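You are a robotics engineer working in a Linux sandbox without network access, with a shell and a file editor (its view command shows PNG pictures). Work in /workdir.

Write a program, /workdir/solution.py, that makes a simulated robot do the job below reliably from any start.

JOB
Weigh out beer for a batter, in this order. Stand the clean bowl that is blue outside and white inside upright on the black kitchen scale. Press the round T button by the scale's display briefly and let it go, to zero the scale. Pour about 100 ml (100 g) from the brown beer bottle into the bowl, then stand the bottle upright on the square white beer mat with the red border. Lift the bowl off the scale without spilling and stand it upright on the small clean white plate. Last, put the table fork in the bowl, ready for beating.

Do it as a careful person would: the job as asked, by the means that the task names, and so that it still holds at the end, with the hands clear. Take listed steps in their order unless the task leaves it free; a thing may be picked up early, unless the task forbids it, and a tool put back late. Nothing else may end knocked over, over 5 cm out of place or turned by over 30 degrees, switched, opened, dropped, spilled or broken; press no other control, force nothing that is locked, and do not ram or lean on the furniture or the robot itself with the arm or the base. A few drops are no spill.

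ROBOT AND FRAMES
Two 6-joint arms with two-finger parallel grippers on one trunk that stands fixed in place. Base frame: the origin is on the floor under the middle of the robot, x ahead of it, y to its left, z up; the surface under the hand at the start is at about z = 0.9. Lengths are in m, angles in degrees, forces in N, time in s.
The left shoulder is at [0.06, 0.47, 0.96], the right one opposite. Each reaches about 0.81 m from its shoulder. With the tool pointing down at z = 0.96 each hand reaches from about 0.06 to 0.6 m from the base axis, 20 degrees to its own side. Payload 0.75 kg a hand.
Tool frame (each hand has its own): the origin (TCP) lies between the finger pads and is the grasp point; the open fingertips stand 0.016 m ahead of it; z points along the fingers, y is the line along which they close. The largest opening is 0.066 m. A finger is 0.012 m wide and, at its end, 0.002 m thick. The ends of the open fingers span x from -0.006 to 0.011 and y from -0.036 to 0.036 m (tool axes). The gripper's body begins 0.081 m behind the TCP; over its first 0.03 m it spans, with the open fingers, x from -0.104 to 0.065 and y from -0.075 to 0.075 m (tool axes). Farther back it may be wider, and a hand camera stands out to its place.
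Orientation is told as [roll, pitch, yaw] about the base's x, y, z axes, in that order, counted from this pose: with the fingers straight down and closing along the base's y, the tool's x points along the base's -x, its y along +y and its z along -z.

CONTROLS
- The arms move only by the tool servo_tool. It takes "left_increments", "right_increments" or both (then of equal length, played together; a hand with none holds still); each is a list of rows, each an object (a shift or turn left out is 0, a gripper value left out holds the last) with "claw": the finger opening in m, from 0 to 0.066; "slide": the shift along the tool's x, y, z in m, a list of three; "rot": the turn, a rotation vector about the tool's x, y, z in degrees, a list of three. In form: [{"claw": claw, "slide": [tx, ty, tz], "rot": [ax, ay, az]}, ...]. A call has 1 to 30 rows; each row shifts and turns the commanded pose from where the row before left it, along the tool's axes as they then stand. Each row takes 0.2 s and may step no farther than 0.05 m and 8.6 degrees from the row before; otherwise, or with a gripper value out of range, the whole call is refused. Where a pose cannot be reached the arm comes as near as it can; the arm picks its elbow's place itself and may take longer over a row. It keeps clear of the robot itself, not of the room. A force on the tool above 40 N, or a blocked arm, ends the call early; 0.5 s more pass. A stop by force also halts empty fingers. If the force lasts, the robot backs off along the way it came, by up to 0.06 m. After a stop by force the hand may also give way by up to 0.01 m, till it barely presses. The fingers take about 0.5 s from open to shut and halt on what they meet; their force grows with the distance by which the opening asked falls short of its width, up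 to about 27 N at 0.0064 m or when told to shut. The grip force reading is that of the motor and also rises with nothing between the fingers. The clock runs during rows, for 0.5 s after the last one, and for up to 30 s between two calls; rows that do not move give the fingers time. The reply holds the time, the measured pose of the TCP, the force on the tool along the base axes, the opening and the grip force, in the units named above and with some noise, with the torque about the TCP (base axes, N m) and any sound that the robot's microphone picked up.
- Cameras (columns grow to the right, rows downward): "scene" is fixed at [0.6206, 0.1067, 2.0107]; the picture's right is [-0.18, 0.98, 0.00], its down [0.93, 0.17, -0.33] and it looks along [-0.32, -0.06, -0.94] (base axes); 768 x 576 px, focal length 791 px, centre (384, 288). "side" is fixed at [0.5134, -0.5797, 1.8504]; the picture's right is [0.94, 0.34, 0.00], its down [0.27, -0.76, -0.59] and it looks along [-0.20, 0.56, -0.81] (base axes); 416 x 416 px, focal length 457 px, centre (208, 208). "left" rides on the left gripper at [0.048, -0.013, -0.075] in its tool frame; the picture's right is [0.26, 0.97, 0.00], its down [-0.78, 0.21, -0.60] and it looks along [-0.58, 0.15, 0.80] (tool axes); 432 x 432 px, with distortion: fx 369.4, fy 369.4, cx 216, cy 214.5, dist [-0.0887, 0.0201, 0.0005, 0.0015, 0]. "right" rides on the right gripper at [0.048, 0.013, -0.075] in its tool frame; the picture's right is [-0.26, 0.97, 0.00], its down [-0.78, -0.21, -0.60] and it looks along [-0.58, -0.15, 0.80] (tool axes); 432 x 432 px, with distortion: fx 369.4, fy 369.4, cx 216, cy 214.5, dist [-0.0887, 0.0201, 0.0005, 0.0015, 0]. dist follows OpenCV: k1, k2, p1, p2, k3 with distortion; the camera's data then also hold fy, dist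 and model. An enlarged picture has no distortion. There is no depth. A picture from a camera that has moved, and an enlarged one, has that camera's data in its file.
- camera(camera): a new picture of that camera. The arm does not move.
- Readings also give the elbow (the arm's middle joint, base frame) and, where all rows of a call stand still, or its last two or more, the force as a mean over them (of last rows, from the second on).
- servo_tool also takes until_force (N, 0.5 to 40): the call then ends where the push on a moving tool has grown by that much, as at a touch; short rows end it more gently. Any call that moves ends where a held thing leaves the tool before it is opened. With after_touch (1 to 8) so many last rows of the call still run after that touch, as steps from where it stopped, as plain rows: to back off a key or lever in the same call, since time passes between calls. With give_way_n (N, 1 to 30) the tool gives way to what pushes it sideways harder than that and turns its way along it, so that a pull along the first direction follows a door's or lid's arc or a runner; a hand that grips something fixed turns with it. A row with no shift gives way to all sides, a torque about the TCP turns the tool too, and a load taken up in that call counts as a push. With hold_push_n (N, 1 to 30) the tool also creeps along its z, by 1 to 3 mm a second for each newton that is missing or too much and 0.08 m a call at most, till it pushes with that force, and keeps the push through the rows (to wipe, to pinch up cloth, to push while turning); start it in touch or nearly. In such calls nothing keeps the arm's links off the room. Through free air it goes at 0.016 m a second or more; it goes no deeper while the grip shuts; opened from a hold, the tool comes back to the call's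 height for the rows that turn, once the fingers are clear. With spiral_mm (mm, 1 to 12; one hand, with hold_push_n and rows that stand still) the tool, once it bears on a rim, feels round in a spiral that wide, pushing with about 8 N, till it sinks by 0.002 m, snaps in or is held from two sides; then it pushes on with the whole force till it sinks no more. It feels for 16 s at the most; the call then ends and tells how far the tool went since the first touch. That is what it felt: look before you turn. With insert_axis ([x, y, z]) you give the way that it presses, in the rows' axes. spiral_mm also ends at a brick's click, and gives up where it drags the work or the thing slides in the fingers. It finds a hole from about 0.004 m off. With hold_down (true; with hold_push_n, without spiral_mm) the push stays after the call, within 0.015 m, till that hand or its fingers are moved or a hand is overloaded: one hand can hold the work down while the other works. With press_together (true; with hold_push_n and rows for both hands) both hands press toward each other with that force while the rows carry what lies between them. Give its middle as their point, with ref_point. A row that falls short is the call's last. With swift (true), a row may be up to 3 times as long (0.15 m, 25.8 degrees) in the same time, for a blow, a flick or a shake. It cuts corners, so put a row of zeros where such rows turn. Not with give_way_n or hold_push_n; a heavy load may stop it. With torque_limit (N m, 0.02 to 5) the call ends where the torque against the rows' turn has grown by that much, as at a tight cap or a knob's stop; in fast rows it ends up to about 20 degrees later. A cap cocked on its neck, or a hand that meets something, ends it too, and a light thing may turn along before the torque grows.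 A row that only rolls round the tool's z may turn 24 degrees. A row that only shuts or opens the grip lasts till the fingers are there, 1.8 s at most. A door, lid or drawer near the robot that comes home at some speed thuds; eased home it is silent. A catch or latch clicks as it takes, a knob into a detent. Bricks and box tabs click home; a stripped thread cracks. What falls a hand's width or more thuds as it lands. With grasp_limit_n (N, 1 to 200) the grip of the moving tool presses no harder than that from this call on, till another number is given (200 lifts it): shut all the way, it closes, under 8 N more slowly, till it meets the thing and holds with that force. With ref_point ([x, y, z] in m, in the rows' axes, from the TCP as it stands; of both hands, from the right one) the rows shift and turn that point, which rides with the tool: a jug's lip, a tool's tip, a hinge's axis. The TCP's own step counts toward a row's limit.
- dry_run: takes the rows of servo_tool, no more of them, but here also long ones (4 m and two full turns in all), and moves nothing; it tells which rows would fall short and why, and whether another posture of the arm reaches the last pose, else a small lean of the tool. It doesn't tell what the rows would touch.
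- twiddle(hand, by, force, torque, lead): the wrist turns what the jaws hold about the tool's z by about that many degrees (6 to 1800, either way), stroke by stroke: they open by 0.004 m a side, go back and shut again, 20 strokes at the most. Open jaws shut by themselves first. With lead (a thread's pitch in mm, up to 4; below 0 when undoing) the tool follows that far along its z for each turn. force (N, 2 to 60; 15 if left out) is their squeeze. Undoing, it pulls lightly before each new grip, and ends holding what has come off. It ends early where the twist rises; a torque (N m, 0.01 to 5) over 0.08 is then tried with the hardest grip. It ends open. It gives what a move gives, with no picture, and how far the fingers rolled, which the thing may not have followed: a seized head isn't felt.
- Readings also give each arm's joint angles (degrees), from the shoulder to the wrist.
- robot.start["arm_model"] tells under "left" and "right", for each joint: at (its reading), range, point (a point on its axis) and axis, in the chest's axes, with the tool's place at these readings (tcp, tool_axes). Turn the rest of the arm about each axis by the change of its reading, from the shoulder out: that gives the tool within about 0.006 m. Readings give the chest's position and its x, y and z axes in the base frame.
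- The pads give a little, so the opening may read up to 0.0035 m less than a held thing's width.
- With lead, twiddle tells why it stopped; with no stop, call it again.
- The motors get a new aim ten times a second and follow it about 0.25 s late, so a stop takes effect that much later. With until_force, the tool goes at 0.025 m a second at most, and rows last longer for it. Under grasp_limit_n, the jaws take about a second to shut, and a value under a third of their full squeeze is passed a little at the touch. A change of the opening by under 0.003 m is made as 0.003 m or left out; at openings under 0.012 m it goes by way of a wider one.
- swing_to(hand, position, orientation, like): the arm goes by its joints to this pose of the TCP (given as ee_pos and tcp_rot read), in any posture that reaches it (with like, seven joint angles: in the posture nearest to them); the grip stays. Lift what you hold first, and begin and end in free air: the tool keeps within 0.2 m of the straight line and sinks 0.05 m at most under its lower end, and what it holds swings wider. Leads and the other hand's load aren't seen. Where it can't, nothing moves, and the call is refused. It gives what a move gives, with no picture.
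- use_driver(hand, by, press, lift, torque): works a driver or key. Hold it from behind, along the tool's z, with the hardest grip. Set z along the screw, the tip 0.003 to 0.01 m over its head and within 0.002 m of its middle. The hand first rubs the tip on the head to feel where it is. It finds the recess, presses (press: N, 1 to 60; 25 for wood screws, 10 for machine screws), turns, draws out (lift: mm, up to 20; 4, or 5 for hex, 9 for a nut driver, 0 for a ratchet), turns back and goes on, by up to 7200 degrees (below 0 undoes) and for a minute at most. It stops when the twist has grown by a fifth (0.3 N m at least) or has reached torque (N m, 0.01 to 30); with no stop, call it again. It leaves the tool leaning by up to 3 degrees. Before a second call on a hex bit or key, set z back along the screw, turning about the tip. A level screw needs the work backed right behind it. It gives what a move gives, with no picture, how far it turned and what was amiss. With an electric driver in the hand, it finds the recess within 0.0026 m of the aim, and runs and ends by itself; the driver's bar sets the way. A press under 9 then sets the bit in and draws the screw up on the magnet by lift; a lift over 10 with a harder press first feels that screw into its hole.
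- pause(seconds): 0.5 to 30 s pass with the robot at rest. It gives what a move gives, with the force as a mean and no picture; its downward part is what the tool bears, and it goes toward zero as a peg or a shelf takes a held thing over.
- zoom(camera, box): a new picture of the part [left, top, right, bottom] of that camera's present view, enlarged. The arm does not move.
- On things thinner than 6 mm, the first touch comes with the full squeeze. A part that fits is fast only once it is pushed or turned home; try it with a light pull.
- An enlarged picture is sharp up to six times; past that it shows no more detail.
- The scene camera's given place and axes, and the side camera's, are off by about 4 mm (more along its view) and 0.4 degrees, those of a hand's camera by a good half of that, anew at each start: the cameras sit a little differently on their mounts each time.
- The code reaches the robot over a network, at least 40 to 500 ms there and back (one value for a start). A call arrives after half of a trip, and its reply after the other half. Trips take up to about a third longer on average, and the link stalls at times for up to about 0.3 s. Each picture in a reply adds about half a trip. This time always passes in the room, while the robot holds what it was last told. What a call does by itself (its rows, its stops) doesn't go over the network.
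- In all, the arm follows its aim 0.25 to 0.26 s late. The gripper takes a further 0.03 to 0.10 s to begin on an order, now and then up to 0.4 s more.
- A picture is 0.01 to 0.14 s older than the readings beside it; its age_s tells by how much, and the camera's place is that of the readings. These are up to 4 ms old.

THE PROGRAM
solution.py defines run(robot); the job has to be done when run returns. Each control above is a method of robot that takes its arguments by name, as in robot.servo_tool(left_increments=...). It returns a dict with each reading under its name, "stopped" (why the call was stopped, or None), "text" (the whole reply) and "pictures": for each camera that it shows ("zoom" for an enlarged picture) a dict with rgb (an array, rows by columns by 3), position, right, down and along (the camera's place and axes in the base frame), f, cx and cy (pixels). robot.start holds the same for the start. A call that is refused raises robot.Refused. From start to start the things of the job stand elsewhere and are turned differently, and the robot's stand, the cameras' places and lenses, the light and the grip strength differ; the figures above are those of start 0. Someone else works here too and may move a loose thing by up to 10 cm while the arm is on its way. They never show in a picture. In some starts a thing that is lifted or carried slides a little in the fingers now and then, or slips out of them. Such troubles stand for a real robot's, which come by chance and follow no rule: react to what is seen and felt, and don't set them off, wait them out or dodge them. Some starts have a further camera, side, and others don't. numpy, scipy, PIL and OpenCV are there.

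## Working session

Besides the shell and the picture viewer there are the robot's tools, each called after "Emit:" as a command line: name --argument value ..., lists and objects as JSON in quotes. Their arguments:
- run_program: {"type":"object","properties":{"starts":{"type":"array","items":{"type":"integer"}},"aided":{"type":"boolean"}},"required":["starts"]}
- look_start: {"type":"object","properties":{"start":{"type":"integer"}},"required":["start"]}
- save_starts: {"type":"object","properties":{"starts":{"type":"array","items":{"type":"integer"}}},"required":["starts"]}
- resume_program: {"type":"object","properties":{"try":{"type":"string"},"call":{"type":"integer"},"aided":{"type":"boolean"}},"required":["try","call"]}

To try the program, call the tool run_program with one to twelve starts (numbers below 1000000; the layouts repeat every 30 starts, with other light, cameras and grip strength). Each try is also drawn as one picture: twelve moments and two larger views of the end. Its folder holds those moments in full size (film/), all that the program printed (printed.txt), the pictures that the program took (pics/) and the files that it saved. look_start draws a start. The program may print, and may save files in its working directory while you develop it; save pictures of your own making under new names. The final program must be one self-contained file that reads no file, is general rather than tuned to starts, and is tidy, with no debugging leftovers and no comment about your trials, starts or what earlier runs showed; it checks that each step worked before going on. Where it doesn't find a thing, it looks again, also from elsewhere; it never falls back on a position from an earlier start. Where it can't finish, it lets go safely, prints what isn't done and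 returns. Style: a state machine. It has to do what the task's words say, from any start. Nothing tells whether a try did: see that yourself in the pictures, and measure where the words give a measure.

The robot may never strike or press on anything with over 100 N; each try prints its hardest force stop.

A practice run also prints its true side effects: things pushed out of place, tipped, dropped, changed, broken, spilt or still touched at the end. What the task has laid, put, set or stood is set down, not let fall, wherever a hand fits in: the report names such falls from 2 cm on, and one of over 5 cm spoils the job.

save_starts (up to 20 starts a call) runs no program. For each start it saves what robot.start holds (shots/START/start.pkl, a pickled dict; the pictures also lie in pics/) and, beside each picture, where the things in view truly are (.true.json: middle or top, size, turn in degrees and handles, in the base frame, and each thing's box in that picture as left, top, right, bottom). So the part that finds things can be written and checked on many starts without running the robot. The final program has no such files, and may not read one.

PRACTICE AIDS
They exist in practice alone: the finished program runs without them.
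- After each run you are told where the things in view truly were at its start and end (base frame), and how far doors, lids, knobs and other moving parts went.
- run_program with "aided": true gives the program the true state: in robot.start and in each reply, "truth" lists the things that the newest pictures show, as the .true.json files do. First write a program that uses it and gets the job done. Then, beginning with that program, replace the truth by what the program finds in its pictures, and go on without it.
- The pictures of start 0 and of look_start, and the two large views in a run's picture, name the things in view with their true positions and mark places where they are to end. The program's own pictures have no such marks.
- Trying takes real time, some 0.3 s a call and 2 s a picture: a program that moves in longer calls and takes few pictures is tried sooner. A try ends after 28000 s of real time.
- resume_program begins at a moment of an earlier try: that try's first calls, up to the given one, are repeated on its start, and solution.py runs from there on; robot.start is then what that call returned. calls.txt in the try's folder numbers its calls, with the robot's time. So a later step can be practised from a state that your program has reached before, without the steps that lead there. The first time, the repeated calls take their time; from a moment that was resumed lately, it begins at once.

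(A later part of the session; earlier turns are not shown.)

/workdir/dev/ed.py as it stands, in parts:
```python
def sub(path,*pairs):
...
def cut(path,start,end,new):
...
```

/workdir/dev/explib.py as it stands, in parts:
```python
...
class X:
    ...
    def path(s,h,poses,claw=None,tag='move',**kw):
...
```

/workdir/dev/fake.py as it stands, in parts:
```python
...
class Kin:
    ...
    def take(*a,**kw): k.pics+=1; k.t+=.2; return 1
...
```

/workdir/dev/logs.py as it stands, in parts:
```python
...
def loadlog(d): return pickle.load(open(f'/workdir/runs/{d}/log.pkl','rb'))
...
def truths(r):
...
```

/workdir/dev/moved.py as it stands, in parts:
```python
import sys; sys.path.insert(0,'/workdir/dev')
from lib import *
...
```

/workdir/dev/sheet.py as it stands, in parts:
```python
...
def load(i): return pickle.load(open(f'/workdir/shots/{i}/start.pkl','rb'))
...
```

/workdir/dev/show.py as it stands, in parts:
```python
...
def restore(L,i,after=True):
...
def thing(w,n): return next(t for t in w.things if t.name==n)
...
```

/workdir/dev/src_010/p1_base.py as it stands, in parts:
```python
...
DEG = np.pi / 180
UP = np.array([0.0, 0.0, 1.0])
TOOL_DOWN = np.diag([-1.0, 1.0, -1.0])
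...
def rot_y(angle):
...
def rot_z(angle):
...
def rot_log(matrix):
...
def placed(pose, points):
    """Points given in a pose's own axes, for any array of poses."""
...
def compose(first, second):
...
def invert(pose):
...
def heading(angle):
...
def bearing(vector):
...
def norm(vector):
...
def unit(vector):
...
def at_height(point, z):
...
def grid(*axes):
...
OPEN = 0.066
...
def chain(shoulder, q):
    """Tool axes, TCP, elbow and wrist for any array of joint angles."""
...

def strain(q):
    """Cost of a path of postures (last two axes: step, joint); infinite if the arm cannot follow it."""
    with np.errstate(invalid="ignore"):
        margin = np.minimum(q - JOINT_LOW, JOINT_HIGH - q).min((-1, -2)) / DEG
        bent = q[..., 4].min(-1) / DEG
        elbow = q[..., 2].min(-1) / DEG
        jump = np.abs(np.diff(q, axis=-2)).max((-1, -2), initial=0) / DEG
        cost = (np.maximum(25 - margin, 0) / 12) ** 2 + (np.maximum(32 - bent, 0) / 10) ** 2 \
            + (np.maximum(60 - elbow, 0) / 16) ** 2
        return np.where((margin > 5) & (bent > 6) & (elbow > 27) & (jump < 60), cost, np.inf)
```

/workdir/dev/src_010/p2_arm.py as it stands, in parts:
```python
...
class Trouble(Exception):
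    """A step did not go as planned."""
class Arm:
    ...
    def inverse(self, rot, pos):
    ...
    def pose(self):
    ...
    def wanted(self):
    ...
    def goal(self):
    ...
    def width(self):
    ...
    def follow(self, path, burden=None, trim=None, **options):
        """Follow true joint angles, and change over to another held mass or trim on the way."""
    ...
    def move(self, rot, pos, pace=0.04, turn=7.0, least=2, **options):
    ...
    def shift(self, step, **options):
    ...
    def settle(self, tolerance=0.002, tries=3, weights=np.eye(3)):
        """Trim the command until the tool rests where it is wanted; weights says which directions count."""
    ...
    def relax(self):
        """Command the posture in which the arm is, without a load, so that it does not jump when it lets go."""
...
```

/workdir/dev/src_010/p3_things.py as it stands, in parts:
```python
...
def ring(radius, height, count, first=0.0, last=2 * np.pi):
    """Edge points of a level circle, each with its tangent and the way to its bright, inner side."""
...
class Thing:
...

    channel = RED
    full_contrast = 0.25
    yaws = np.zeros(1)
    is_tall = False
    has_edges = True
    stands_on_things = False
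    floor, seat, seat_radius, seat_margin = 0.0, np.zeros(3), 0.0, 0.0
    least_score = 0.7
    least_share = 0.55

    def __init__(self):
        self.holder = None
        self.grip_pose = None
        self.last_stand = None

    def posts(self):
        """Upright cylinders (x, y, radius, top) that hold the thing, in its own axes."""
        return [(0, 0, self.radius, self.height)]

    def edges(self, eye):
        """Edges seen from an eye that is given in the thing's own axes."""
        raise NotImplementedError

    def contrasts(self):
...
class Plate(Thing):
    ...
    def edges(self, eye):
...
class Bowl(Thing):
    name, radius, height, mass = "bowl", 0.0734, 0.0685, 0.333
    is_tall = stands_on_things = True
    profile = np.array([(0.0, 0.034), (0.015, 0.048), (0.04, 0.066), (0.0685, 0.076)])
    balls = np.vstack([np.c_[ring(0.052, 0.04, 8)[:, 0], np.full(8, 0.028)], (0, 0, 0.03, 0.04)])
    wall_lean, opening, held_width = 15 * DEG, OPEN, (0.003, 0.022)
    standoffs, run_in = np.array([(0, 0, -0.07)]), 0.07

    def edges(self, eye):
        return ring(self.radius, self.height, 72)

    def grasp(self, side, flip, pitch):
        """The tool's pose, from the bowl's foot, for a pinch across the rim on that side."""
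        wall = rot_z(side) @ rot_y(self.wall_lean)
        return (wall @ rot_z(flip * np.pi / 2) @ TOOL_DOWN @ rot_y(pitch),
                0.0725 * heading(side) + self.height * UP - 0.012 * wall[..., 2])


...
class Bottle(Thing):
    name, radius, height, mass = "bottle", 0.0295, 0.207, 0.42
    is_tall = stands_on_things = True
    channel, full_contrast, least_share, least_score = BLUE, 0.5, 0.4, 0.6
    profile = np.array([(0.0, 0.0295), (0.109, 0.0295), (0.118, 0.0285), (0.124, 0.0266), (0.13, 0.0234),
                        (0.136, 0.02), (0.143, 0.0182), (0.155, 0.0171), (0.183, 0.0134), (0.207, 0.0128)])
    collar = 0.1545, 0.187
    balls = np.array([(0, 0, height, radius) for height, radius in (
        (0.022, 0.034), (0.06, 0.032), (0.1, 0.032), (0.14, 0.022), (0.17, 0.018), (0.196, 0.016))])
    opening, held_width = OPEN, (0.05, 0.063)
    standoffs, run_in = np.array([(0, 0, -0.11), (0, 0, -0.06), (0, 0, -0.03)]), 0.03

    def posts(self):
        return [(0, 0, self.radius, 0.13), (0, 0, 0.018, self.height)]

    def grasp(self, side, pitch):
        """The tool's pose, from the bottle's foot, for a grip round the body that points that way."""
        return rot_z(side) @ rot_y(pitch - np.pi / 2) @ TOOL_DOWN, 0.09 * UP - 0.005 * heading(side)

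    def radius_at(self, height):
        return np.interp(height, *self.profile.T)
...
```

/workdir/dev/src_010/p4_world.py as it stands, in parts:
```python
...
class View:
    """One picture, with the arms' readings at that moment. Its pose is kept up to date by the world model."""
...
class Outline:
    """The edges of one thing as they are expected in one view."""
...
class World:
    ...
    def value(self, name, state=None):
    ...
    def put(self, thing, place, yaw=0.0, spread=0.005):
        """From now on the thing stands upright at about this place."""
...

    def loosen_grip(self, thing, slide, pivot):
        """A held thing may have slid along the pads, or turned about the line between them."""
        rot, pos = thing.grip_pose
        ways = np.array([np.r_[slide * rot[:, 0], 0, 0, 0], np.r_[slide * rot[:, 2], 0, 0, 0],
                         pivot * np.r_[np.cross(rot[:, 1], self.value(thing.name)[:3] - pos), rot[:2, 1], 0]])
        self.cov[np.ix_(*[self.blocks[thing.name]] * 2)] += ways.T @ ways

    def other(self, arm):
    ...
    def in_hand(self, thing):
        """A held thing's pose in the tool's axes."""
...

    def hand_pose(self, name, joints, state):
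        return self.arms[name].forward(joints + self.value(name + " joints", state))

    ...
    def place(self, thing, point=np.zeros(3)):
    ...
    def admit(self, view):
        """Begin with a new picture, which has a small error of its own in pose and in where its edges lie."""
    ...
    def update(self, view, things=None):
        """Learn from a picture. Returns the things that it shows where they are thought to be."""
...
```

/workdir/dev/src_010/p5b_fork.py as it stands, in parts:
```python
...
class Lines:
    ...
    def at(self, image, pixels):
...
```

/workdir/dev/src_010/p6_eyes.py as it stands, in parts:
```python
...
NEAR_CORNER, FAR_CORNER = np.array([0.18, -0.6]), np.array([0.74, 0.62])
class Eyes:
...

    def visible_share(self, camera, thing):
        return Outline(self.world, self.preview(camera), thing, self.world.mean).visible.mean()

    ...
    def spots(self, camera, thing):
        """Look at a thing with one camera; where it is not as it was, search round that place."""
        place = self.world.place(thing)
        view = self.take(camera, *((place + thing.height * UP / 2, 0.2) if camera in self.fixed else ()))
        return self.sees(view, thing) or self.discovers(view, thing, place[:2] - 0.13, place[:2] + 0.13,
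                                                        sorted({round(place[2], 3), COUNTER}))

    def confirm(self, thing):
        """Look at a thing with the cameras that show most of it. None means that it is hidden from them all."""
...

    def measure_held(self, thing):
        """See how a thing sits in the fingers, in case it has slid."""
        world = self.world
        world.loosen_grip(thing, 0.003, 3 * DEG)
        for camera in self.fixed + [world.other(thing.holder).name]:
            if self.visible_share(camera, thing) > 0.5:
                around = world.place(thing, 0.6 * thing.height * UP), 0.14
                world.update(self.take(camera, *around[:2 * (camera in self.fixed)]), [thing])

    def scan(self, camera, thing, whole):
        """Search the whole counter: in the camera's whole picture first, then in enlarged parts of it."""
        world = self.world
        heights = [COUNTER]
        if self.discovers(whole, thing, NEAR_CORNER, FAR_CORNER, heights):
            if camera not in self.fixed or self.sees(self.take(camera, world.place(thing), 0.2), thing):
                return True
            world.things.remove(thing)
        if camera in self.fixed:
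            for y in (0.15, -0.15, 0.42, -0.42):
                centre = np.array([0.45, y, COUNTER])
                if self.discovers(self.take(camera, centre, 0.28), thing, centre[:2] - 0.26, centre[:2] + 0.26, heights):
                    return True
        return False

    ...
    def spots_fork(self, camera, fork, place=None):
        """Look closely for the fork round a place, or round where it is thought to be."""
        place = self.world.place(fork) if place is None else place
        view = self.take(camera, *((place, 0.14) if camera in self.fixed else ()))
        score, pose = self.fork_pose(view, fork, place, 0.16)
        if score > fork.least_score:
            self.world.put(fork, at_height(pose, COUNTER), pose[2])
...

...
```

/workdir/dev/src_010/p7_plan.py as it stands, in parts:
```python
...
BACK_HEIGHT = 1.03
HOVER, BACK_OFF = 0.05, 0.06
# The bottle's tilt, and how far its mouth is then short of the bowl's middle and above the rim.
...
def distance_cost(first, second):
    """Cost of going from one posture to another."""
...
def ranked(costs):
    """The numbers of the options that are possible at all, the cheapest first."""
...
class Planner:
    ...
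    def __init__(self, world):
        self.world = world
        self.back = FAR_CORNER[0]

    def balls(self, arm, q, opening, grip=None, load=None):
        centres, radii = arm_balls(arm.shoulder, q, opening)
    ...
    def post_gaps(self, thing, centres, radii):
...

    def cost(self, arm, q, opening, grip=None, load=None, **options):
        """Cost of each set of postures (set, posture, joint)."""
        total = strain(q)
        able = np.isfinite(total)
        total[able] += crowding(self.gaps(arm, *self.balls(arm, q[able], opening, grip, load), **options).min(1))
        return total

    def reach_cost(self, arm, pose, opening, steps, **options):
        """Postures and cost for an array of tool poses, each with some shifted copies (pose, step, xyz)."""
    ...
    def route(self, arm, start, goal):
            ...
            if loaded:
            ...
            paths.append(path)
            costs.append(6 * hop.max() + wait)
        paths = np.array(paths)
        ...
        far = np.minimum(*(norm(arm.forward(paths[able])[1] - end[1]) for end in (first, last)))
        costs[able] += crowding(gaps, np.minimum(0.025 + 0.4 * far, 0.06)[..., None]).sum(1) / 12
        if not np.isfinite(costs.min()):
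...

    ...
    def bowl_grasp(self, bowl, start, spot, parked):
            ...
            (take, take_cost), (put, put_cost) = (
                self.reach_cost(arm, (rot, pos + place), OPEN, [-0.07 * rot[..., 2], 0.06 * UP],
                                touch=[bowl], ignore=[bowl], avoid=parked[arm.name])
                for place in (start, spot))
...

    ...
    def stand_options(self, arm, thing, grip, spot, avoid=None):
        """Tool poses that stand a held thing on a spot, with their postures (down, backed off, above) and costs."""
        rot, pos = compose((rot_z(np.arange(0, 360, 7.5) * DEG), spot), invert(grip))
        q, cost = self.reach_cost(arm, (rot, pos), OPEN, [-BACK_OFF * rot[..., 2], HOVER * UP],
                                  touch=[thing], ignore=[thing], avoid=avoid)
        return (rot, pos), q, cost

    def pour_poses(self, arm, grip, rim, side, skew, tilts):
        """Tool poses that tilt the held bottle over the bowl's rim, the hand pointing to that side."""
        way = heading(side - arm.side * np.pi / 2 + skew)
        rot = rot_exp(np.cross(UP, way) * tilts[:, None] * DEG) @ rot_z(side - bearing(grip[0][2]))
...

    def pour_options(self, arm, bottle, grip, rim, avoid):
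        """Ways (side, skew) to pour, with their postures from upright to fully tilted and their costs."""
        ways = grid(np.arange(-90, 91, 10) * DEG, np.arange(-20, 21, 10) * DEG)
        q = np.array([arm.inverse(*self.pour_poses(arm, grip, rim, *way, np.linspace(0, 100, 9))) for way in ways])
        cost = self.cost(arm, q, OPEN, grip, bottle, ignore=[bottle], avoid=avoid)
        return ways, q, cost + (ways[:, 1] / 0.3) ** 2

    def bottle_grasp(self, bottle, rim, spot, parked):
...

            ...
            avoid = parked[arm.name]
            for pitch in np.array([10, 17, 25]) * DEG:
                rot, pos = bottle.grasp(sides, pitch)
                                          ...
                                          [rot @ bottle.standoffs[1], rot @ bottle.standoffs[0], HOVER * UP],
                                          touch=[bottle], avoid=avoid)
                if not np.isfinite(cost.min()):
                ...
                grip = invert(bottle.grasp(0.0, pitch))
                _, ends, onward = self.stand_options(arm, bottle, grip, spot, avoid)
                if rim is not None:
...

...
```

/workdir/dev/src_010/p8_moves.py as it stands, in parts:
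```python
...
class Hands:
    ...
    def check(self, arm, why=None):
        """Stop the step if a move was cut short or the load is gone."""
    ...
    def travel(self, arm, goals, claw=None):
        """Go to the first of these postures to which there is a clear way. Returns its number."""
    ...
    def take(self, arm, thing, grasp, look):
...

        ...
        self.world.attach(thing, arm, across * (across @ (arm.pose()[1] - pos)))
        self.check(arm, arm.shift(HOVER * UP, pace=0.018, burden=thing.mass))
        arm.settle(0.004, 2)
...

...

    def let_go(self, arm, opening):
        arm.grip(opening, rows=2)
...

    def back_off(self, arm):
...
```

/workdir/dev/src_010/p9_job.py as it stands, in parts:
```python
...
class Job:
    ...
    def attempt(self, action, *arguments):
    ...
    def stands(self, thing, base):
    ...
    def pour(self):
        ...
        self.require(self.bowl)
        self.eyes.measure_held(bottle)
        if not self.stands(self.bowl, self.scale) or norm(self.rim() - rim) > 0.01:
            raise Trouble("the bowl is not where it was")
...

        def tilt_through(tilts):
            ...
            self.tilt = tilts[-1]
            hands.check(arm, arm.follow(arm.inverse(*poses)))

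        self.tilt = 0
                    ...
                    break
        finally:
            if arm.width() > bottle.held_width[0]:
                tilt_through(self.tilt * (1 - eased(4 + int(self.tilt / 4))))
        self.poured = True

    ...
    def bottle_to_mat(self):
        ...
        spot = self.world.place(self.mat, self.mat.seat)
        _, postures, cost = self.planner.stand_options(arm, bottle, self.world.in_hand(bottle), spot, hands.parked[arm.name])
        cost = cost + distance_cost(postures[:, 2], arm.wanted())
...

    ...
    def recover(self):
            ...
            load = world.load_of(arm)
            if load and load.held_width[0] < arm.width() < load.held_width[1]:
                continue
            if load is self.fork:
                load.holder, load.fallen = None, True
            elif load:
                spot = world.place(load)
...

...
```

View /workdir/view/a.jpg

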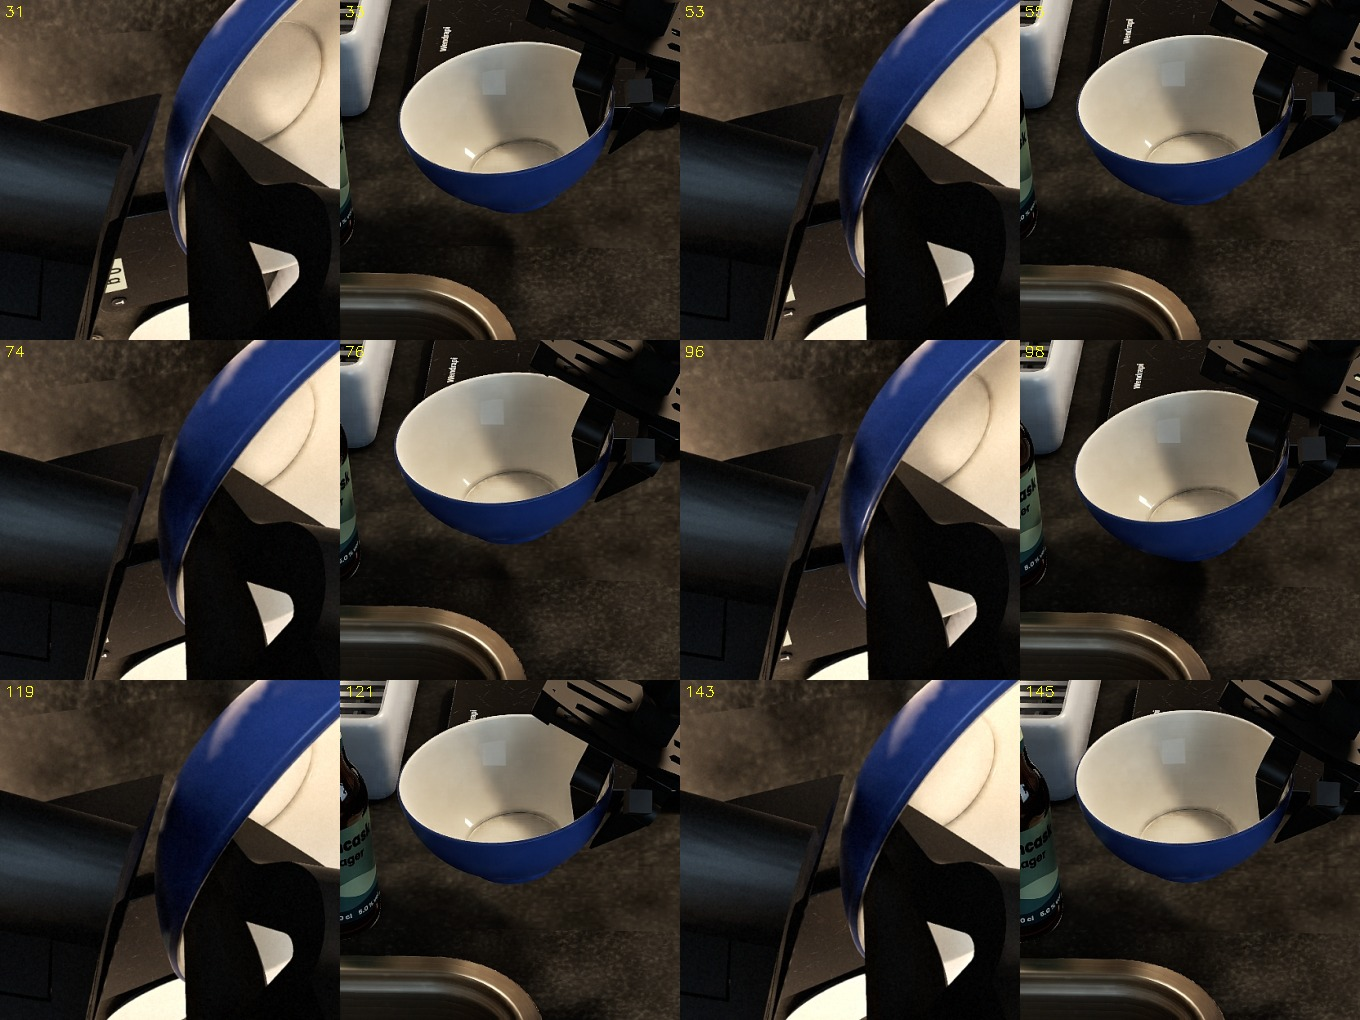

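```bash
cd /workdir; cat dev/ed.py; cat > /tmp/e1.py <<'E'
import sys; sys.path.insert(0,'/workdir/dev')
from ed import *
sub('p1_base',('''def strain(q):''','''def heft(shoulder, q, mass):
    """What the shoulder bears, in kg m, from the arm's own weight and a held mass."""
    rot, pos, elbow, wrist = chain(np.zeros(3), q)
    return ((0.85 * elbow + 0.46 * wrist + 0.96 * (pos - 0.09 * rot[..., 2]) + mass * pos) * heading(q[..., 0])).sum(-1)


def strain(q):'''),('def heft(shoulder, q, mass)','def heft(q, mass)'))
sub('p3_things',('wall_lean, opening, held_width = 15 * DEG, OPEN, (0.003, 0.022)','wall_lean, opening, held_width = 25 * DEG, OPEN, (0.002, 0.022)'),
('''    def edges(self, eye):
        return ring(self.radius, self.height, 72)

    def grasp(self, side, flip, pitch):''','''    def edges(self, eye):
        return ring(self.radius, self.height, 72 if norm(eye) > 0.2 else 240)

    def grasp(self, side, flip, pitch):'''),
('0.0725 * heading(side) + self.height * UP - 0.012 * wall[..., 2])','0.073 * heading(side) + self.height * UP - 0.022 * wall[..., 2])'))
sub('p4_world',('''    def loosen_grip(self, thing, slide, pivot):
        """A held thing may have slid along the pads, or turned about the line between them."""
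        rot, pos = thing.grip_pose
        ways = np.array([np.r_[slide * rot[:, 0], 0, 0, 0], np.r_[slide * rot[:, 2], 0, 0, 0],
                         pivot * np.r_[np.cross(rot[:, 1], self.value(thing.name)[:3] - pos), rot[:2, 1], 0]])
''','''    def loosen_grip(self, thing):
        """A held thing may have slid along the pads, most likely downward, or turned between them."""
        rot, pos = thing.grip_pose
        lever = self.value(thing.name)[:3] - pos
        slides = 0.002 * rot[:, 0], 0.002 * rot[:, 2], 0.008 * unit(UP - rot[:, 1] * rot[2, 1])
        ways = np.array([np.r_[slide, 0, 0, 0] for slide in slides]
                        + [turn * np.r_[np.cross(axis, lever), axis[:2], 0] for turn, axis in zip(thing.play, rot.T)])
'''))
sub('p3_things',('''    standoffs, run_in = np.array([(0, 0, -0.07)]), 0.07
''','''    standoffs, run_in = np.array([(0, 0, -0.07)]), 0.07
    play = np.array([5, 3, 0]) * DEG
'''),('''(0, 0, -0.03)]), 0.03
''','''(0, 0, -0.03)]), 0.03
    play = np.array([0, 3, 0]) * DEG
'''))
E
python3 /tmp/e1.py; cat > dev/t44.py <<'E'
from show import *
for run in sys.argv[1:]:
  L=loadlog(run); idx=[i for i,e in enumerate(L) if e['r'].get('pictures') and e['state']['left_width']<.03 and e['kw']['camera']=='left']
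  for i in idx:
    for extra in (0,.015):
      link,w=restore(L,i,False); b=thing(w,'bowl'); arm=w.arms['left']; b.last_stand=w.place(b)
      Rh,ph=arm.pose(); T=[truths(e['r'])['cereal bowl'] for e in L[i-1:i+3] if 'cereal bowl' in truths(e['r'])][-1]
      R,p=w.pose(b); rel=compose(invert((np.eye(3),p)),(Rh,ph)); side=bearing(rel[1]); flip=np.sign(rel[0][:,1]@heading(side))*-1
      old=(p+.034*UP-ph)@Rh
      g=min((b.grasp(side,f,0.) for f in(-1,1)),key=lambda g:norm(rot_log(g[0].T@Rh))); g=(g[0],g[1]+extra*g[0][:,2])
      Rn,pn=compose(b.grip_pose,invert(g)); blk=w.blocks['bowl']; w.mean[blk]=np.r_[pn,Rotation.from_matrix(Rn).as_euler('XYZ')]
      def st():
          R,p=w.pose(b); rimp=placed((R,p),ring(b.radius,b.height,360)[:,0]); k=norm(rimp-ph).argmin()
          return f"depth {-((rimp[k]-ph)@Rh)[2]*1000:.0f} tilt {np.degrees(np.arccos(R[2,2])):.0f}"
      s=[st()]; w.loosen_grip(b)
      for j in(i,i+1,i+2):
          if L[j]['r'].get('pictures'):
              v=View(L[j]['kw']['camera'],pic(L[j]),w.arms); w.admit(v); n=Outline(w,v,b,w.mean).visible.sum(); ok=w.update(v,[b]); s.append(f"{v.camera} n{n} {bool(ok)} "+st())
      print(run,i,'true tilt',T['tilt'],' | '.join(s))
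E
cd dev; export OMP_NUM_THREADS=1 OPENBLAS_NUM_THREADS=1; python3 t44.py 012_start13 012_start18
```

```text
def sub(path,*pairs):
    path='/workdir/src/'+path if '/' not in path else path
    s=open(path).read()
    for a,b in pairs:
        assert s.count(a)==1,(path,a,s.count(a))
        s=s.replace(a,b)
    open(path,'w').write(s)
def cut(path,start,end,new):
    path='/workdir/src/'+path if '/' not in path else path
    s=open(path).read(); assert s.count(start)==1,(start,s.count(start)); a=s.index(start); b=s.index(end,a+1) if end else len(s)
    open(path,'w').write(s[:a]+new+s[b:])Traceback (most recent call last):
  File "/tmp/e1.py", line 3, in <module>
    sub('p1_base',('''def strain(q):''','''def heft(shoulder, q, mass):
    ~~~^^^^^^^^^^^^^^^^^^^^^^^^^^^^^^^^^^^^^^^^^^^^^^^^^^^^^^^^^^^^^^^^
        """What the shoulder bears, in kg m, from the arm's own weight and a held mass."""
        ^^^^^^^^^^^^^^^^^^^^^^^^^^^^^^^^^^^^^^^^^^^^^^^^^^^^^^^^^^^^^^^^^^^^^^^^^^^^^^^^^^
    ...<3 lines>...
    
    
    def strain(q):'''),('def heft(shoulder, q, mass)','def heft(q, mass)'))
    ^^^^^^^^^^^^^^^^^^^^^^^^^^^^^^^^^^^^^^^^^^^^^^^^^^^^^^^^^^^^^^^^^^^^^^^
  File "/workdir/dev/ed.py", line 3, in sub
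    s=open(path).read()
      ~~~~^^^^^^
FileNotFoundError: [Errno 2] No such file or directory: '/workdir/src/p1_base'
Traceback (most recent call last):
  File "/workdir/dev/t44.py", line 15, in <module>
    s=[st()]; w.loosen_grip(b)
              ~~~~~~~~~~~~~^^^
TypeError: World.loosen_grip() missing 2 required positional arguments: 'slide' and 'pivot'
```

```bash
cd /workdir; sed -i "s#path='/workdir/src/'+path if#path='/workdir/src/'+path.replace('.py','')+'.py' if#" dev/ed.py; python3 /tmp/e1.py; cd dev; export OMP_NUM_THREADS=1 OPENBLAS_NUM_THREADS=1; python3 t44.py 012_start13 012_start18
```

```text
012_start13 31 true tilt 6 depth 22 tilt 10 | left n13 True depth 13 tilt 18 | scene n56 True depth 8 tilt 16 | side n53 False depth 8 tilt 16
012_start13 31 true tilt 6 depth 37 tilt 10 | left n10 True depth 15 tilt 18 | scene n56 True depth 9 tilt 17 | side n53 False depth 9 tilt 17
012_start13 53 true tilt 3 depth 22 tilt 5 | left n12 True depth 18 tilt 15 | scene n56 True depth 16 tilt 15 | side n51 False depth 16 tilt 15
012_start13 53 true tilt 3 depth 37 tilt 5 | left n17 True depth 18 tilt 15 | scene n56 True depth 17 tilt 15 | side n52 False depth 17 tilt 15
012_start13 74 true tilt 3 depth 22 tilt 3 | left n13 True depth 21 tilt 14 | scene n57 True depth 22 tilt 14 | side n49 False depth 22 tilt 14
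012_start13 74 true tilt 3 depth 37 tilt 3 | left n21 True depth 21 tilt 15 | scene n58 True depth 22 tilt 15 | side n49 False depth 22 tilt 15
012_start13 96 true tilt 8 depth 22 tilt 8 | left n13 True depth 17 tilt 18 | scene n56 True depth 12 tilt 17 | side n52 False depth 12 tilt 17
012_start13 96 true tilt 8 depth 37 tilt 8 | left n15 True depth 18 tilt 18 | scene n56 True depth 13 tilt 17 | side n53 False depth 13 tilt 17
012_start13 119 true tilt 3 depth 22 tilt 1 | left n13 True depth 27 tilt 14 | scene n57 True depth 29 tilt 14 | side n46 False depth 29 tilt 14
012_start13 119 true tilt 3 depth 37 tilt 1 | left n19 True depth 26 tilt 14 | scene n58 True depth 29 tilt 14 | side n46 False depth 29 tilt 14
012_start13 143 true tilt 1 depth 22 tilt 1 | left n13 True depth 19 tilt 11 | scene n58 True depth 20 tilt 12 | side n51 False depth 20 tilt 12
012_start13 143 true tilt 1 depth 37 tilt 1 | left n16 True depth 20 tilt 10 | scene n58 True depth 21 tilt 11 | side n50 False depth 21 tilt 11
012_start18 29 true tilt 3 depth 22 tilt 10 | left n13 True depth 18 tilt 12 | scene n55 True depth 13 tilt 5 | side n6 False depth 13 tilt 5
012_start18 29 true tilt 3 depth 37 tilt 10 | left n9 True depth 27 tilt 9 | scene n55 True depth 14 tilt 6 | side n5 False depth 14 tilt 6
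012_start18 52 true tilt 3 depth 22 tilt 5 | left n14 True depth 23 tilt 8 | scene n56 True depth 22 tilt 4 | side n15 True depth 22 tilt 3
012_start18 52 true tilt 3 depth 37 tilt 5 | left n9 True depth 30 tilt 6 | scene n55 True depth 23 tilt 4 | side n14 True depth 22 tilt 3
012_start18 75 true tilt 2 depth 22 tilt 3 | left n14 True depth 26 tilt 6 | scene n57 True depth 25 tilt 3 | side n16 True depth 24 tilt 3
012_start18 75 true tilt 2 depth 37 tilt 3 | left n8 True depth 32 tilt 5 | scene n55 True depth 25 tilt 3 | side n16 True depth 25 tilt 3
012_start18 100 true tilt 8 depth 22 tilt 8 | left n13 True depth 29 tilt 10 | scene n56 True depth 26 tilt 7 | side n10 True depth 26 tilt 8
012_start18 100 true tilt 8 depth 37 tilt 8 | left n9 True depth 34 tilt 8 | scene n55 True depth 27 tilt 8 | side n10 True depth 27 tilt 8
012_start18 127 true tilt 4 depth 22 tilt 1 | left n14 False depth 22 tilt 1 | scene n58 True depth 32 tilt 4 | side n16 True depth 31 tilt 3
012_start18 127 true tilt 4 depth 37 tilt 1 | left n8 False depth 37 tilt 1 | scene n56 True depth 33 tilt 4 | side n17 True depth 32 tilt 3
012_start18 151 true tilt 1 depth 22 tilt 0 | left n13 True depth 27 tilt 3 | scene n58 True depth 23 tilt 2 | side n18 True depth 23 tilt 1
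012_start18 151 true tilt 1 depth 37 tilt 0 | left n8 True depth 33 tilt 2 | scene n56 True depth 23 tilt 2 | side n18 True depth 23 tilt 1
```

```bash
cd /workdir/dev; export OMP_NUM_THREADS=1 OPENBLAS_NUM_THREADS=1; sed -i 's/for j in(i,i+1,i+2):/for j in(i+1,i+2,i):/; s/for extra in (0,.015)/for extra in (.012,)/' t44.py; python3 t44.py 012_start13 012_start18 012_start5;  python3 show.py 012_start13 '[74,75,76]' 3 450
```

```text
012_start13 31 true tilt 6 depth 34 tilt 10 | scene n55 True depth 14 tilt 8 | side n51 True depth 11 tilt 6 | left n13 True depth 12 tilt 6
012_start13 53 true tilt 3 depth 34 tilt 5 | scene n56 True depth 20 tilt 5 | side n46 True depth 19 tilt 3 | left n15 True depth 20 tilt 4
012_start13 74 true tilt 3 depth 34 tilt 3 | scene n55 True depth 25 tilt 4 | side n46 True depth 23 tilt 3 | left n15 True depth 25 tilt 3
012_start13 96 true tilt 8 depth 34 tilt 8 | scene n56 True depth 18 tilt 8 | side n47 True depth 16 tilt 8 | left n15 True depth 17 tilt 8
012_start13 119 true tilt 3 depth 34 tilt 1 | scene n55 True depth 32 tilt 4 | side n44 True depth 31 tilt 3 | left n10 True depth 32 tilt 3
012_start13 143 true tilt 1 depth 34 tilt 1 | scene n56 True depth 22 tilt 1 | side n47 True depth 20 tilt 0 | left n14 True depth 22 tilt 0
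012_start18 29 true tilt 3 depth 34 tilt 10 | scene n55 True depth 23 tilt 21 | side n2 False depth 23 tilt 21 | left n9 True depth 12 tilt 17
012_start18 52 true tilt 3 depth 34 tilt 5 | scene n56 True depth 29 tilt 21 | side n0 False depth 29 tilt 21 | left n5 False depth 29 tilt 21
012_start18 75 true tilt 2 depth 34 tilt 3 | scene n56 True depth 24 tilt 4 | side n15 True depth 23 tilt 3 | left n14 True depth 25 tilt 3
012_start18 100 true tilt 8 depth 34 tilt 8 | scene n56 True depth 24 tilt 7 | side n9 True depth 25 tilt 8 | left n13 True depth 26 tilt 8
012_start18 127 true tilt 4 depth 34 tilt 1 | scene n56 True depth 33 tilt 4 | side n17 True depth 32 tilt 3 | left n10 False depth 32 tilt 3
012_start18 151 true tilt 1 depth 34 tilt 0 | scene n56 True depth 22 tilt 2 | side n18 True depth 21 tilt 1 | left n15 True depth 23 tilt 1
012_start5 29 true tilt 3 depth 34 tilt 10 | scene n31 True depth 38 tilt 5 | side n45 True depth 25 tilt 4 | left n18 True depth 16 tilt 4
012_start5 56 true tilt 4 depth 34 tilt 5 | scene n32 True depth 32 tilt 5 | side n52 True depth 25 tilt 4 | left n14 True depth 23 tilt 4
012_start5 81 true tilt 3 depth 34 tilt 3 | scene n33 True depth 32 tilt 4 | side n54 True depth 27 tilt 3 | left n13 True depth 26 tilt 3
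012_start5 104 true tilt 8 depth 34 tilt 9 | scene n30 True depth 36 tilt 9 | side n51 True depth 29 tilt 8 | left n13 True depth 26 tilt 8
012_start5 126 true tilt 3 depth 34 tilt 1 | scene n35 True depth 33 tilt 3 | side n54 True depth 30 tilt 3 | left n12 True depth 30 tilt 3
012_start5 152 true tilt 1 depth 34 tilt 0 | scene n34 True depth 26 tilt 2 | side n55 True depth 21 tilt 2 | left n15 True depth 20 tilt 2
```

```bash
cd /workdir; cat > /tmp/e2.py <<'E'
import sys; sys.path.insert(0,'/workdir/dev')
from ed import *
sub('p3_things',
('''    least_score = 0.7
    least_share = 0.55
''','''    least_score = 0.7
    least_share = 0.55
    # For things that are carried: the fingers' openings that tell of a slide, each with the height they are then at.
    slipping = np.zeros((1, 2))
'''),
('''        self.last_stand = None
''','''        self.last_stand = None
        self.regrips = 0
'''),
('''    wall_lean, opening, held_width = 25 * DEG, OPEN, (0.002, 0.022)
''','''    wall_lean, grip_height, opening, held_width = 25 * DEG, 0.0486, 0.042, (0.002, 0.022)
    slipping = np.array([(0.003, 0.08), (0.007, 0.068)])
'''),
('play = np.array([5, 3, 0]) * DEG','play = np.array([2, 2, 0]) * DEG'),
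('''        wall = rot_z(side) @ rot_y(self.wall_lean)
        return (wall @ rot_z(flip * np.pi / 2) @ TOOL_DOWN @ rot_y(pitch),
                0.073 * heading(side) + self.height * UP - 0.022 * wall[..., 2])
''','''        return (rot_z(side) @ rot_y(self.wall_lean) @ rot_z(flip * np.pi / 2) @ TOOL_DOWN @ rot_y(pitch),
                0.0637 * heading(side) + self.grip_height * UP)
'''),
('''    opening, held_width = OPEN, (0.05, 0.063)
''','''    grip_height, opening, held_width = 0.088, OPEN, (0.018, 0.063)
    slipping = np.array([(0.024, 0.19), (0.032, 0.15), (0.044, 0.13), (0.051, 0.121)])
'''),
('''TOOL_DOWN, 0.09 * UP - 0.005 * heading(side)''','''TOOL_DOWN, self.grip_height * UP - 0.005 * heading(side)'''))
sub('p4_world',
('''        rot, pos = thing.grip_pose
        lever =''','''        rot, pos = thing.grip_pose
        self.mean[self.blocks[thing.name][2]] -= max(self.felt_height(thing) - self.grip_height(thing), 0)
        lever ='''),
('''    def hand_pose(self''','''    def grip_height(self, thing):
        """How far above its foot a thing is held."""
        return invert(self.in_hand(thing))[1][2]

    def felt_height(self, thing):
        """How far above its foot a thing is held at least, by the opening of the fingers."""
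        return np.interp(thing.holder.width(), *thing.slipping.T, right=0)

    def hand_pose(self'''))
cut('p6_eyes','    def measure_held','    def scan(','''    def measure_held(self, thing):
        """See how a thing sits in the fingers, in case it has slid."""
        world = self.world
        world.loosen_grip(thing)
        for camera in [*self.fixed, world.other(thing.holder).name, thing.holder.name]:
            if self.visible_share(camera, thing) > (0.04 if camera == thing.holder.name else 0.35):
                world.update(self.close_up(camera, world.place(thing, 0.6 * thing.height * UP), 0.14), [thing])

''')
sub('p6_eyes',('''    def visible_share(''','''    def close_up(self, camera, around, reach):
        """A new picture that is enlarged if the camera is a distant, fixed one."""
        return self.take(camera, around, reach) if camera in self.fixed else self.take(camera)

    def visible_share('''),
('self.take(camera, *((place + thing.height * UP / 2, 0.2) if camera in self.fixed else ()))','self.close_up(camera, place + thing.height * UP / 2, 0.2)'),
('self.take(camera, *((place, 0.14) if camera in self.fixed else ()))','self.close_up(camera, place, 0.14)'))
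sub('p7_plan',
('HOVER, BACK_OFF = 0.05, 0.06','HOVER, BACK_OFF = 0.04, 0.06\nEASY_HEFT, MOST_HEFT = 1.15, 1.25'),
('''        self.back = FAR_CORNER[0]
''','''        self.back = FAR_CORNER[0]
        self.most_heft = MOST_HEFT
'''),
('''    def cost(self, arm, q, opening, grip=None, load=None, **options):
        """Cost of each set of postures (set, posture, joint)."""
        total = strain(q)
        able = np.isfinite(total)
''','''    def cost(self, arm, q, opening, grip=None, load=None, mass=0.0, **options):
        """Cost of each set of postures (set, posture, joint)."""
        total = strain(q)
        able = np.isfinite(total)
        total[able] += (np.maximum(heft(q[able], mass).max(1) - EASY_HEFT, 0) / 0.05) ** 2
'''),
('np.minimum(0.025 + 0.4 * far, 0.06)[..., None]','np.minimum(0.025 + 0.4 * far, 0.035 if loaded else 0.06)[..., None]'),
('costs.append(6 * hop.max() + wait)','costs.append((30 if loaded else 6) * hop.max() + wait)'),
('''                self.reach_cost(arm, (rot, pos + place), OPEN, [-0.07 * rot[..., 2], 0.06 * UP],
                                touch=[bowl], ignore=[bowl], avoid=parked[arm.name])''','''                self.reach_cost(arm, (rot, pos + place), bowl.opening, [rot @ bowl.standoffs[0], HOVER * UP],
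                                mass=bowl.mass, touch=[bowl], ignore=[bowl], avoid=parked[arm.name])'''),
('''        q, cost = self.reach_cost(arm, (rot, pos), OPEN, [-BACK_OFF * rot[..., 2], HOVER * UP],
                                  touch=[thing], ignore=[thing], avoid=avoid)
        return (rot, pos), q, cost
''','''        return self.reach_cost(arm, (rot, pos), thing.opening, [-BACK_OFF * rot[..., 2], HOVER * UP],
                               mass=thing.mass, touch=[thing], ignore=[thing], avoid=avoid)

    def draw_in(self, arm, thing):
        """The shortest clear shift along the counter after which the shoulder can lift a gripped thing."""
        (rot, pos), foot = arm.goal(), self.world.place(thing)
        distance, turn = grid(np.arange(0, 0.121, 0.01), np.array([0, -20, 20, -40, 40]) * DEG).T
        steps = distance[:, None] * heading(bearing(arm.shoulder - pos) + turn)
        q = arm.inverse(rot, pos + steps)
        gaps = [self.post_gaps(other, foot + steps, thing.radius) for other in self.world.things if other is not thing]
        clear = (np.min(gaps, 0) > 0.008) & np.isfinite(strain(q[:, None])) | (distance == 0)
        cost = distance + np.maximum(heft(q, thing.mass) - self.most_heft, 0)
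        return steps[np.where(clear, cost, np.inf).argmin()]
'''),
('"""Tool poses that stand a held thing on a spot, with their postures (down, backed off, above) and costs."""','"""The postures (down, backed off, above) that stand a held thing on a spot, and their costs."""'),
('''    def pour_poses(self, arm, grip, rim, side, skew, tilts):
        """Tool poses that tilt the held bottle over the bowl's rim, the hand pointing to that side."""
''','''    def pour_poses(self, arm, grip, rim, side, skew, nearer, tilts):
        """Tool poses that tilt the held bottle over the bowl, the hand pointing to that side."""
        rim = rim + nearer * heading(bearing(arm.shoulder - rim))
'''),
('''        """Ways (side, skew) to pour,''','''        """Ways (side, skew, nearer) to pour,'''),
('np.arange(-20, 21, 10) * DEG)\n        q = np.array([arm','np.arange(-20, 21, 10) * DEG, [0, 0.02])\n        q = np.array([arm'),
('''grip, bottle, ignore=[bottle], avoid=avoid)
        return ways, q, cost + (ways[:, 1] / 0.3) ** 2''','''grip, bottle, bottle.mass, ignore=[bottle], avoid=avoid)
        return ways, q, cost + (ways[:, 1] / 0.3) ** 2 + (ways[:, 2] / 0.015) ** 2'''),
('for pitch in np.array([10, 17, 25]) * DEG:','for pitch in np.array([5, 10, 17, 25]) * DEG:'),
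('''                                          touch=[bottle], avoid=avoid)''','''                                          mass=bottle.mass / 2, touch=[bottle], avoid=avoid)'''),
('_, ends, onward = self.stand_options','ends, onward = self.stand_options'),
)
cut('p8_moves','''        self.check(arm, arm.shift(HOVER * UP, pace=0.018''','''    def let_go(''','''        self.lift(thing)

    def lift(self, thing):
        """Lift a gripped thing, drawn nearer first if it is too heavy at that reach. If it does not come well, put it back."""
        arm = thing.holder
        step = self.planner.draw_in(arm, thing)
        if step.any():
            thing.last_stand = thing.last_stand + step
            self.check(arm, arm.shift(step + 0.003 * UP, pace=0.012, burden=thing.mass))
        self.check(arm, arm.shift(HOVER * UP, pace=0.016, burden=thing.mass))
        if arm.goal()[1][2] - arm.pose()[1][2] > 0.6 * HOVER:
            self.planner.most_heft -= 0.06
            self.set_down(thing, thing.last_stand)
            raise Trouble(f"the {thing.name} is too heavy at that reach")
        arm.settle(0.004, 2)
        self.check(arm)
        if thing.has_edges and self.has_slid(thing):
            self.set_down(thing, thing.last_stand)
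            raise Trouble(f"the {thing.name} has slid in the fingers")

    def has_slid(self, thing):
        """Whether a held thing should be gripped anew; after two new grips, only if it is about to fall."""
        self.eyes.measure_held(thing)
        slid = self.world.grip_height(thing) - thing.grip_height > (0.012 if thing.regrips < 2 else 0.02)
        thing.regrips += slid
        return slid

    def stand(self, thing, base=None):
        """Carry a held thing to its base, or back to where it stood, and set it down."""
        arm, world = thing.holder, self.world

        def seat():
            return world.place(base, base.seat) if base else thing.last_stand

        for _ in range(4):
            spot = seat()
            q, cost = self.planner.stand_options(arm, thing, world.in_hand(thing), spot)
            self.travel(arm, q[ranked(cost + distance_cost(q[:, 2], arm.wanted())), 2])
            arm.settle(0.004, 2)
            if base and self.eyes.confirm(base) is False:
                raise Trouble(f"the {base.name} is not where it was")
            if norm(seat() - spot) < 0.012:
                self.eyes.measure_held(thing)
                return self.set_down(thing, seat())
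        raise Trouble(f"the {base.name} does not stay in its place")

    def set_down(self, thing, seat):
        """Lower a held thing onto a seat just below it, let go and back off."""
        arm, world = thing.holder, self.world
        rot, above = arm.goal()
        foot = above + rot @ world.in_hand(thing)[1]
        pos = at_height(above + seat - foot, seat[2] + world.grip_height(thing))
        if above[2] > pos[2] + 0.025:
            self.check(arm, arm.move(rot, pos + 0.018 * UP, pace=0.015))
            arm.settle(0.003, 2, np.diag([1, 1, 0.2]))
            self.check(arm)
        self.check(arm, arm.move(rot, pos - 0.004 * UP, least=9, burden=0))
        landed = world.place(thing)
        arm.relax()
        self.let_go(arm, thing.opening)
        world.put(thing, at_height(landed, seat[2]))
        self.back_off(arm)

''')
sub('p9_job',
('''        self.eyes.measure_held(bottle)
        if not self.stands(self.bowl, self.scale) or''','''        if hands.has_slid(bottle):
            hands.stand(bottle)
            raise Trouble("the bottle has slid in the fingers")
        if not self.stands(self.bowl, self.scale) or'''),
('''            hands.check(arm, arm.follow(arm.inverse(*poses)))
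''','''            hands.check(arm, arm.follow(arm.inverse(*poses), burden=bottle.mass))
            if self.tilt and self.world.felt_height(bottle):
                raise Trouble("the bottle has slid in the fingers")
'''),
('''        finally:
            if arm.width()''','''        finally:
            bottle.mass, self.bowl.mass = Bottle.mass - self.grams / 1000, Bowl.mass + self.grams / 1000
            if arm.width()'''),
('_, postures, cost = self.planner.stand_options','postures, cost = self.planner.stand_options'),
('''            if load and load.held_width[0] < arm.width() < load.held_width[1]:
                continue
''','''            if load and load.held_width[0] < arm.width() < load.held_width[1]:
                if arm.lost_aim:
                    self.attempt(hands.stand, load)
                continue
'''))
E
python3 /tmp/e2.py; sed -n 1,200p dev/fake.py | head -120
```

```text
"""Kinematic stand-in for the robot: tests flow and planning on the saved layouts."""
from lib import *
import traceback
class Refused(Exception): pass
class Kin:
    Refused=Refused
    def __init__(s,i):
        s.start=load(i); s.r={k:v for k,v in s.start.items() if k not in('pictures','arm_model','text')}
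        link,w=setup(s.start); s.arms=w.arms; s.q={h:a.read_joints() for h,a in w.arms.items()}; s.cmd=dict(s.q); s.gain=np.random.default_rng(i).uniform(.8,1.25,(2,6)); s.t=0; s.calls=0; s.job=None; s.trace=[]; s.level=0; s.out=0; s.tared=False
    def reply(s):
        s.calls+=1; r=dict(s.r); r['time_s']=s.t; r['stopped']=None
        for h,a in s.arms.items():
            R,p=a.forward(s.q[h]); r[h+'_ee_pos']=p.tolist(); r[h+'_tcp_rot']=Rotation.from_matrix(R@TOOL_DOWN).as_euler('xyz',degrees=True).tolist()
            r[h+'_joint angles']=np.insert(s.q[h]*a.signs/DEG,2,0).tolist()
        s.r=r; return r
    def servo_tool(s,**kw):
        for h,a in s.arms.items():
            rows=kw.get(h+'_increments')
            if not rows: continue
            assert len(rows)<=30
            R,p=a.forward(s.cmd[h])
            for row in rows:
                if norm(np.array(row['slide']))>.05 or norm(np.array(row['rot']))>8.6: raise Refused(f"row too long {norm(np.array(row['slide'])):.3f} {norm(np.array(row['rot'])):.1f}")
                p=p+R@row['slide']; R=R@rot_exp(np.array(row['rot'])*DEG); q=a.inverse(R,p)
                assert np.isfinite(q).all() and np.abs(q-s.q[h]).max()<30*DEG,(q/DEG,s.q[h]/DEG)
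                s.drive(h,q); s.t+=.2; s.trace.append((s.state,h,dict(s.q)))
                if 'claw' in row:
                    w=row['claw']
                    if w==0:
                        for t,ww in((s.job.bowl,.0105),(s.job.bottle,.058),(s.job.fork,.006)):
                            if t in s.job.world.things and norm(s.job.world.place(t)[:2]-p[:2])<(.085 if t is s.job.bowl else .02) and p[2]<1.03 and s.state!='zero_scale': w=ww
                        if s.state=='zero_scale': s.tared=True
                    s.r[h+'_width']=w
                s.flow(.2)
            s.t+=.7; s.flow(.7)
        return s.reply()
    def drive(s,h,q):
        a=s.arms[h]; ld=s.job.world.load_of(s.job.world.arms[h]); m=ld.mass if ld and s.job.world.place(ld)[2]>.921 else 0
        G=a.lead(q,0,m); F=(a.lead(q,1,m)-G)*s.gain[1]*1.08; free=q-G*s.gain[0]; s.cmd[h]=q; s.q[h]=np.clip(s.q[h],free-F,free+F)
    def flow(s,dt):
        b=s.job.bottle
        if b.holder:
            tilt=np.arccos(np.clip((b.holder.forward(s.q[b.holder.name])[0]@b.grip_pose[0].T)[2,2],-1,1))/DEG
            s.out+=max(20*(tilt-85)-s.out,0)*(1-np.exp(-dt/1.7))
    def swing_to(s,hand,position,orientation,like):
        s.drive(hand,np.array(like)[REAL_JOINTS]*s.arms[hand].signs*DEG); s.t+=3; return s.reply()
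    def pause(s,seconds): s.t+=seconds; s.flow(seconds); return s.reply()
def true_put(w,t,T):
    a=T.get(NAMES[t.name]) or dict(centre=np.array(T['side plate']['centre'])+(-.01,.2,0),yaw=-90)
    yaw=a['yaw']+(90 if t.name=='scale' else 0)
    w.put(t,[*a['centre'][:2],.9],yaw*DEG if len(t.yaws)>1 else 0,.001)
def shuffled(T,seed):
    import copy; T=copy.deepcopy(T); g=np.random.default_rng(seed); Rr={'cereal bowl':.078,'beer bottle':.035,'beer mat':.06,'side plate':.1,'table fork':.02}
    sc=np.array((T.get('kitchen scale') or dict(centre=np.array(T['side plate']['centre'])+(-.01,.2,0)))['centre']); T['kitchen scale']=dict(centre=sc,yaw=-90)
    while True:
        n=g.choice(list(Rr),p=(.3,.3,.2,.1,.1)); c=np.array(T[n]['centre'])+g.uniform(.05,.1)*heading(g.uniform(0,7))
        if not sc[0]-.18+Rr[n]<c[0]<sc[0]+.16-Rr[n]: continue
        if norm(np.maximum(np.abs(c-sc)[:2]-(.11,.085),0))<Rr[n]: continue
        if any(norm((c-T[m]['centre'])[:2])<Rr[n]+Rr[m] for m in Rr if m!=n): continue
        T[n]['centre']=c; T['moved']=f'{n} {c[:2].round(2)}'; return T
def play(i,verbose=False):
    k=Kin(i%30); T=truth(i%30)
    if i>=30: T=shuffled(T,i)
    job=Job(k); k.job=job; e=job.eyes; w=job.world; k.pics=0
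    def take(*a,**kw): k.pics+=1; k.t+=.2; return 1
    e.take=take; e.confirm=lambda t: take() and True; e.spots=lambda c,t: take() and True; e.spots_fork=e.spots
    e.scan=lambda c,t,v: true_put(w,t,T) or True
    w.update=lambda v,things=None: things or w.things
    e.grams=lambda c,sc,refit=True: take() and (int(k.out) if k.tared else 333)
    job.find_fork=lambda: true_put(w,job.fork,T)
    e.fork_is_in=lambda *a: True; e.measure_held=lambda t: take()
    ns=job.next_state
    def nxt():
        s=ns(); k.state=s.__name__ if s else ''; return s
    job.next_state=nxt
    k.notes=[]
    for name in('bowl_grasp','press_options','bottle_grasp','fork_grasp'):
        def wrapf(f,name=name):
            def g(*a,**kw):
                t0=time.process_time(); r=f(*a,**kw); k.notes.append(r and f"{name[:6]}:{r[0].name[0]} {np.round(r[2]/DEG).astype(int)} {time.process_time()-t0:.1f}s" or 'none'); return r
            return g
        setattr(job.planner,name,wrapf(getattr(job.planner,name)))
    import io,contextlib; buf=io.StringIO(); t0=time.time()
    try:
        with contextlib.redirect_stdout(buf): job.run()
    except Exception: buf.write(traceback.format_exc())
    out=buf.getvalue().strip().split('\n')
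    if verbose or len(out)>10 or 'Done' not in out[-1]: print(i,T.get('moved',''),len(out),f'{k.t:.0f}s',out[-1][:30],sorted({o[19:] for o in out if 'trouble' in o}))
    if verbose or 'Traceback' in buf.getvalue(): print(buf.getvalue())
    if verbose: print('\n'.join(k.notes))
    return k
if __name__=='__main__':
    for i in eval(sys.argv[1]): play(i,len(sys.argv)>2)
```

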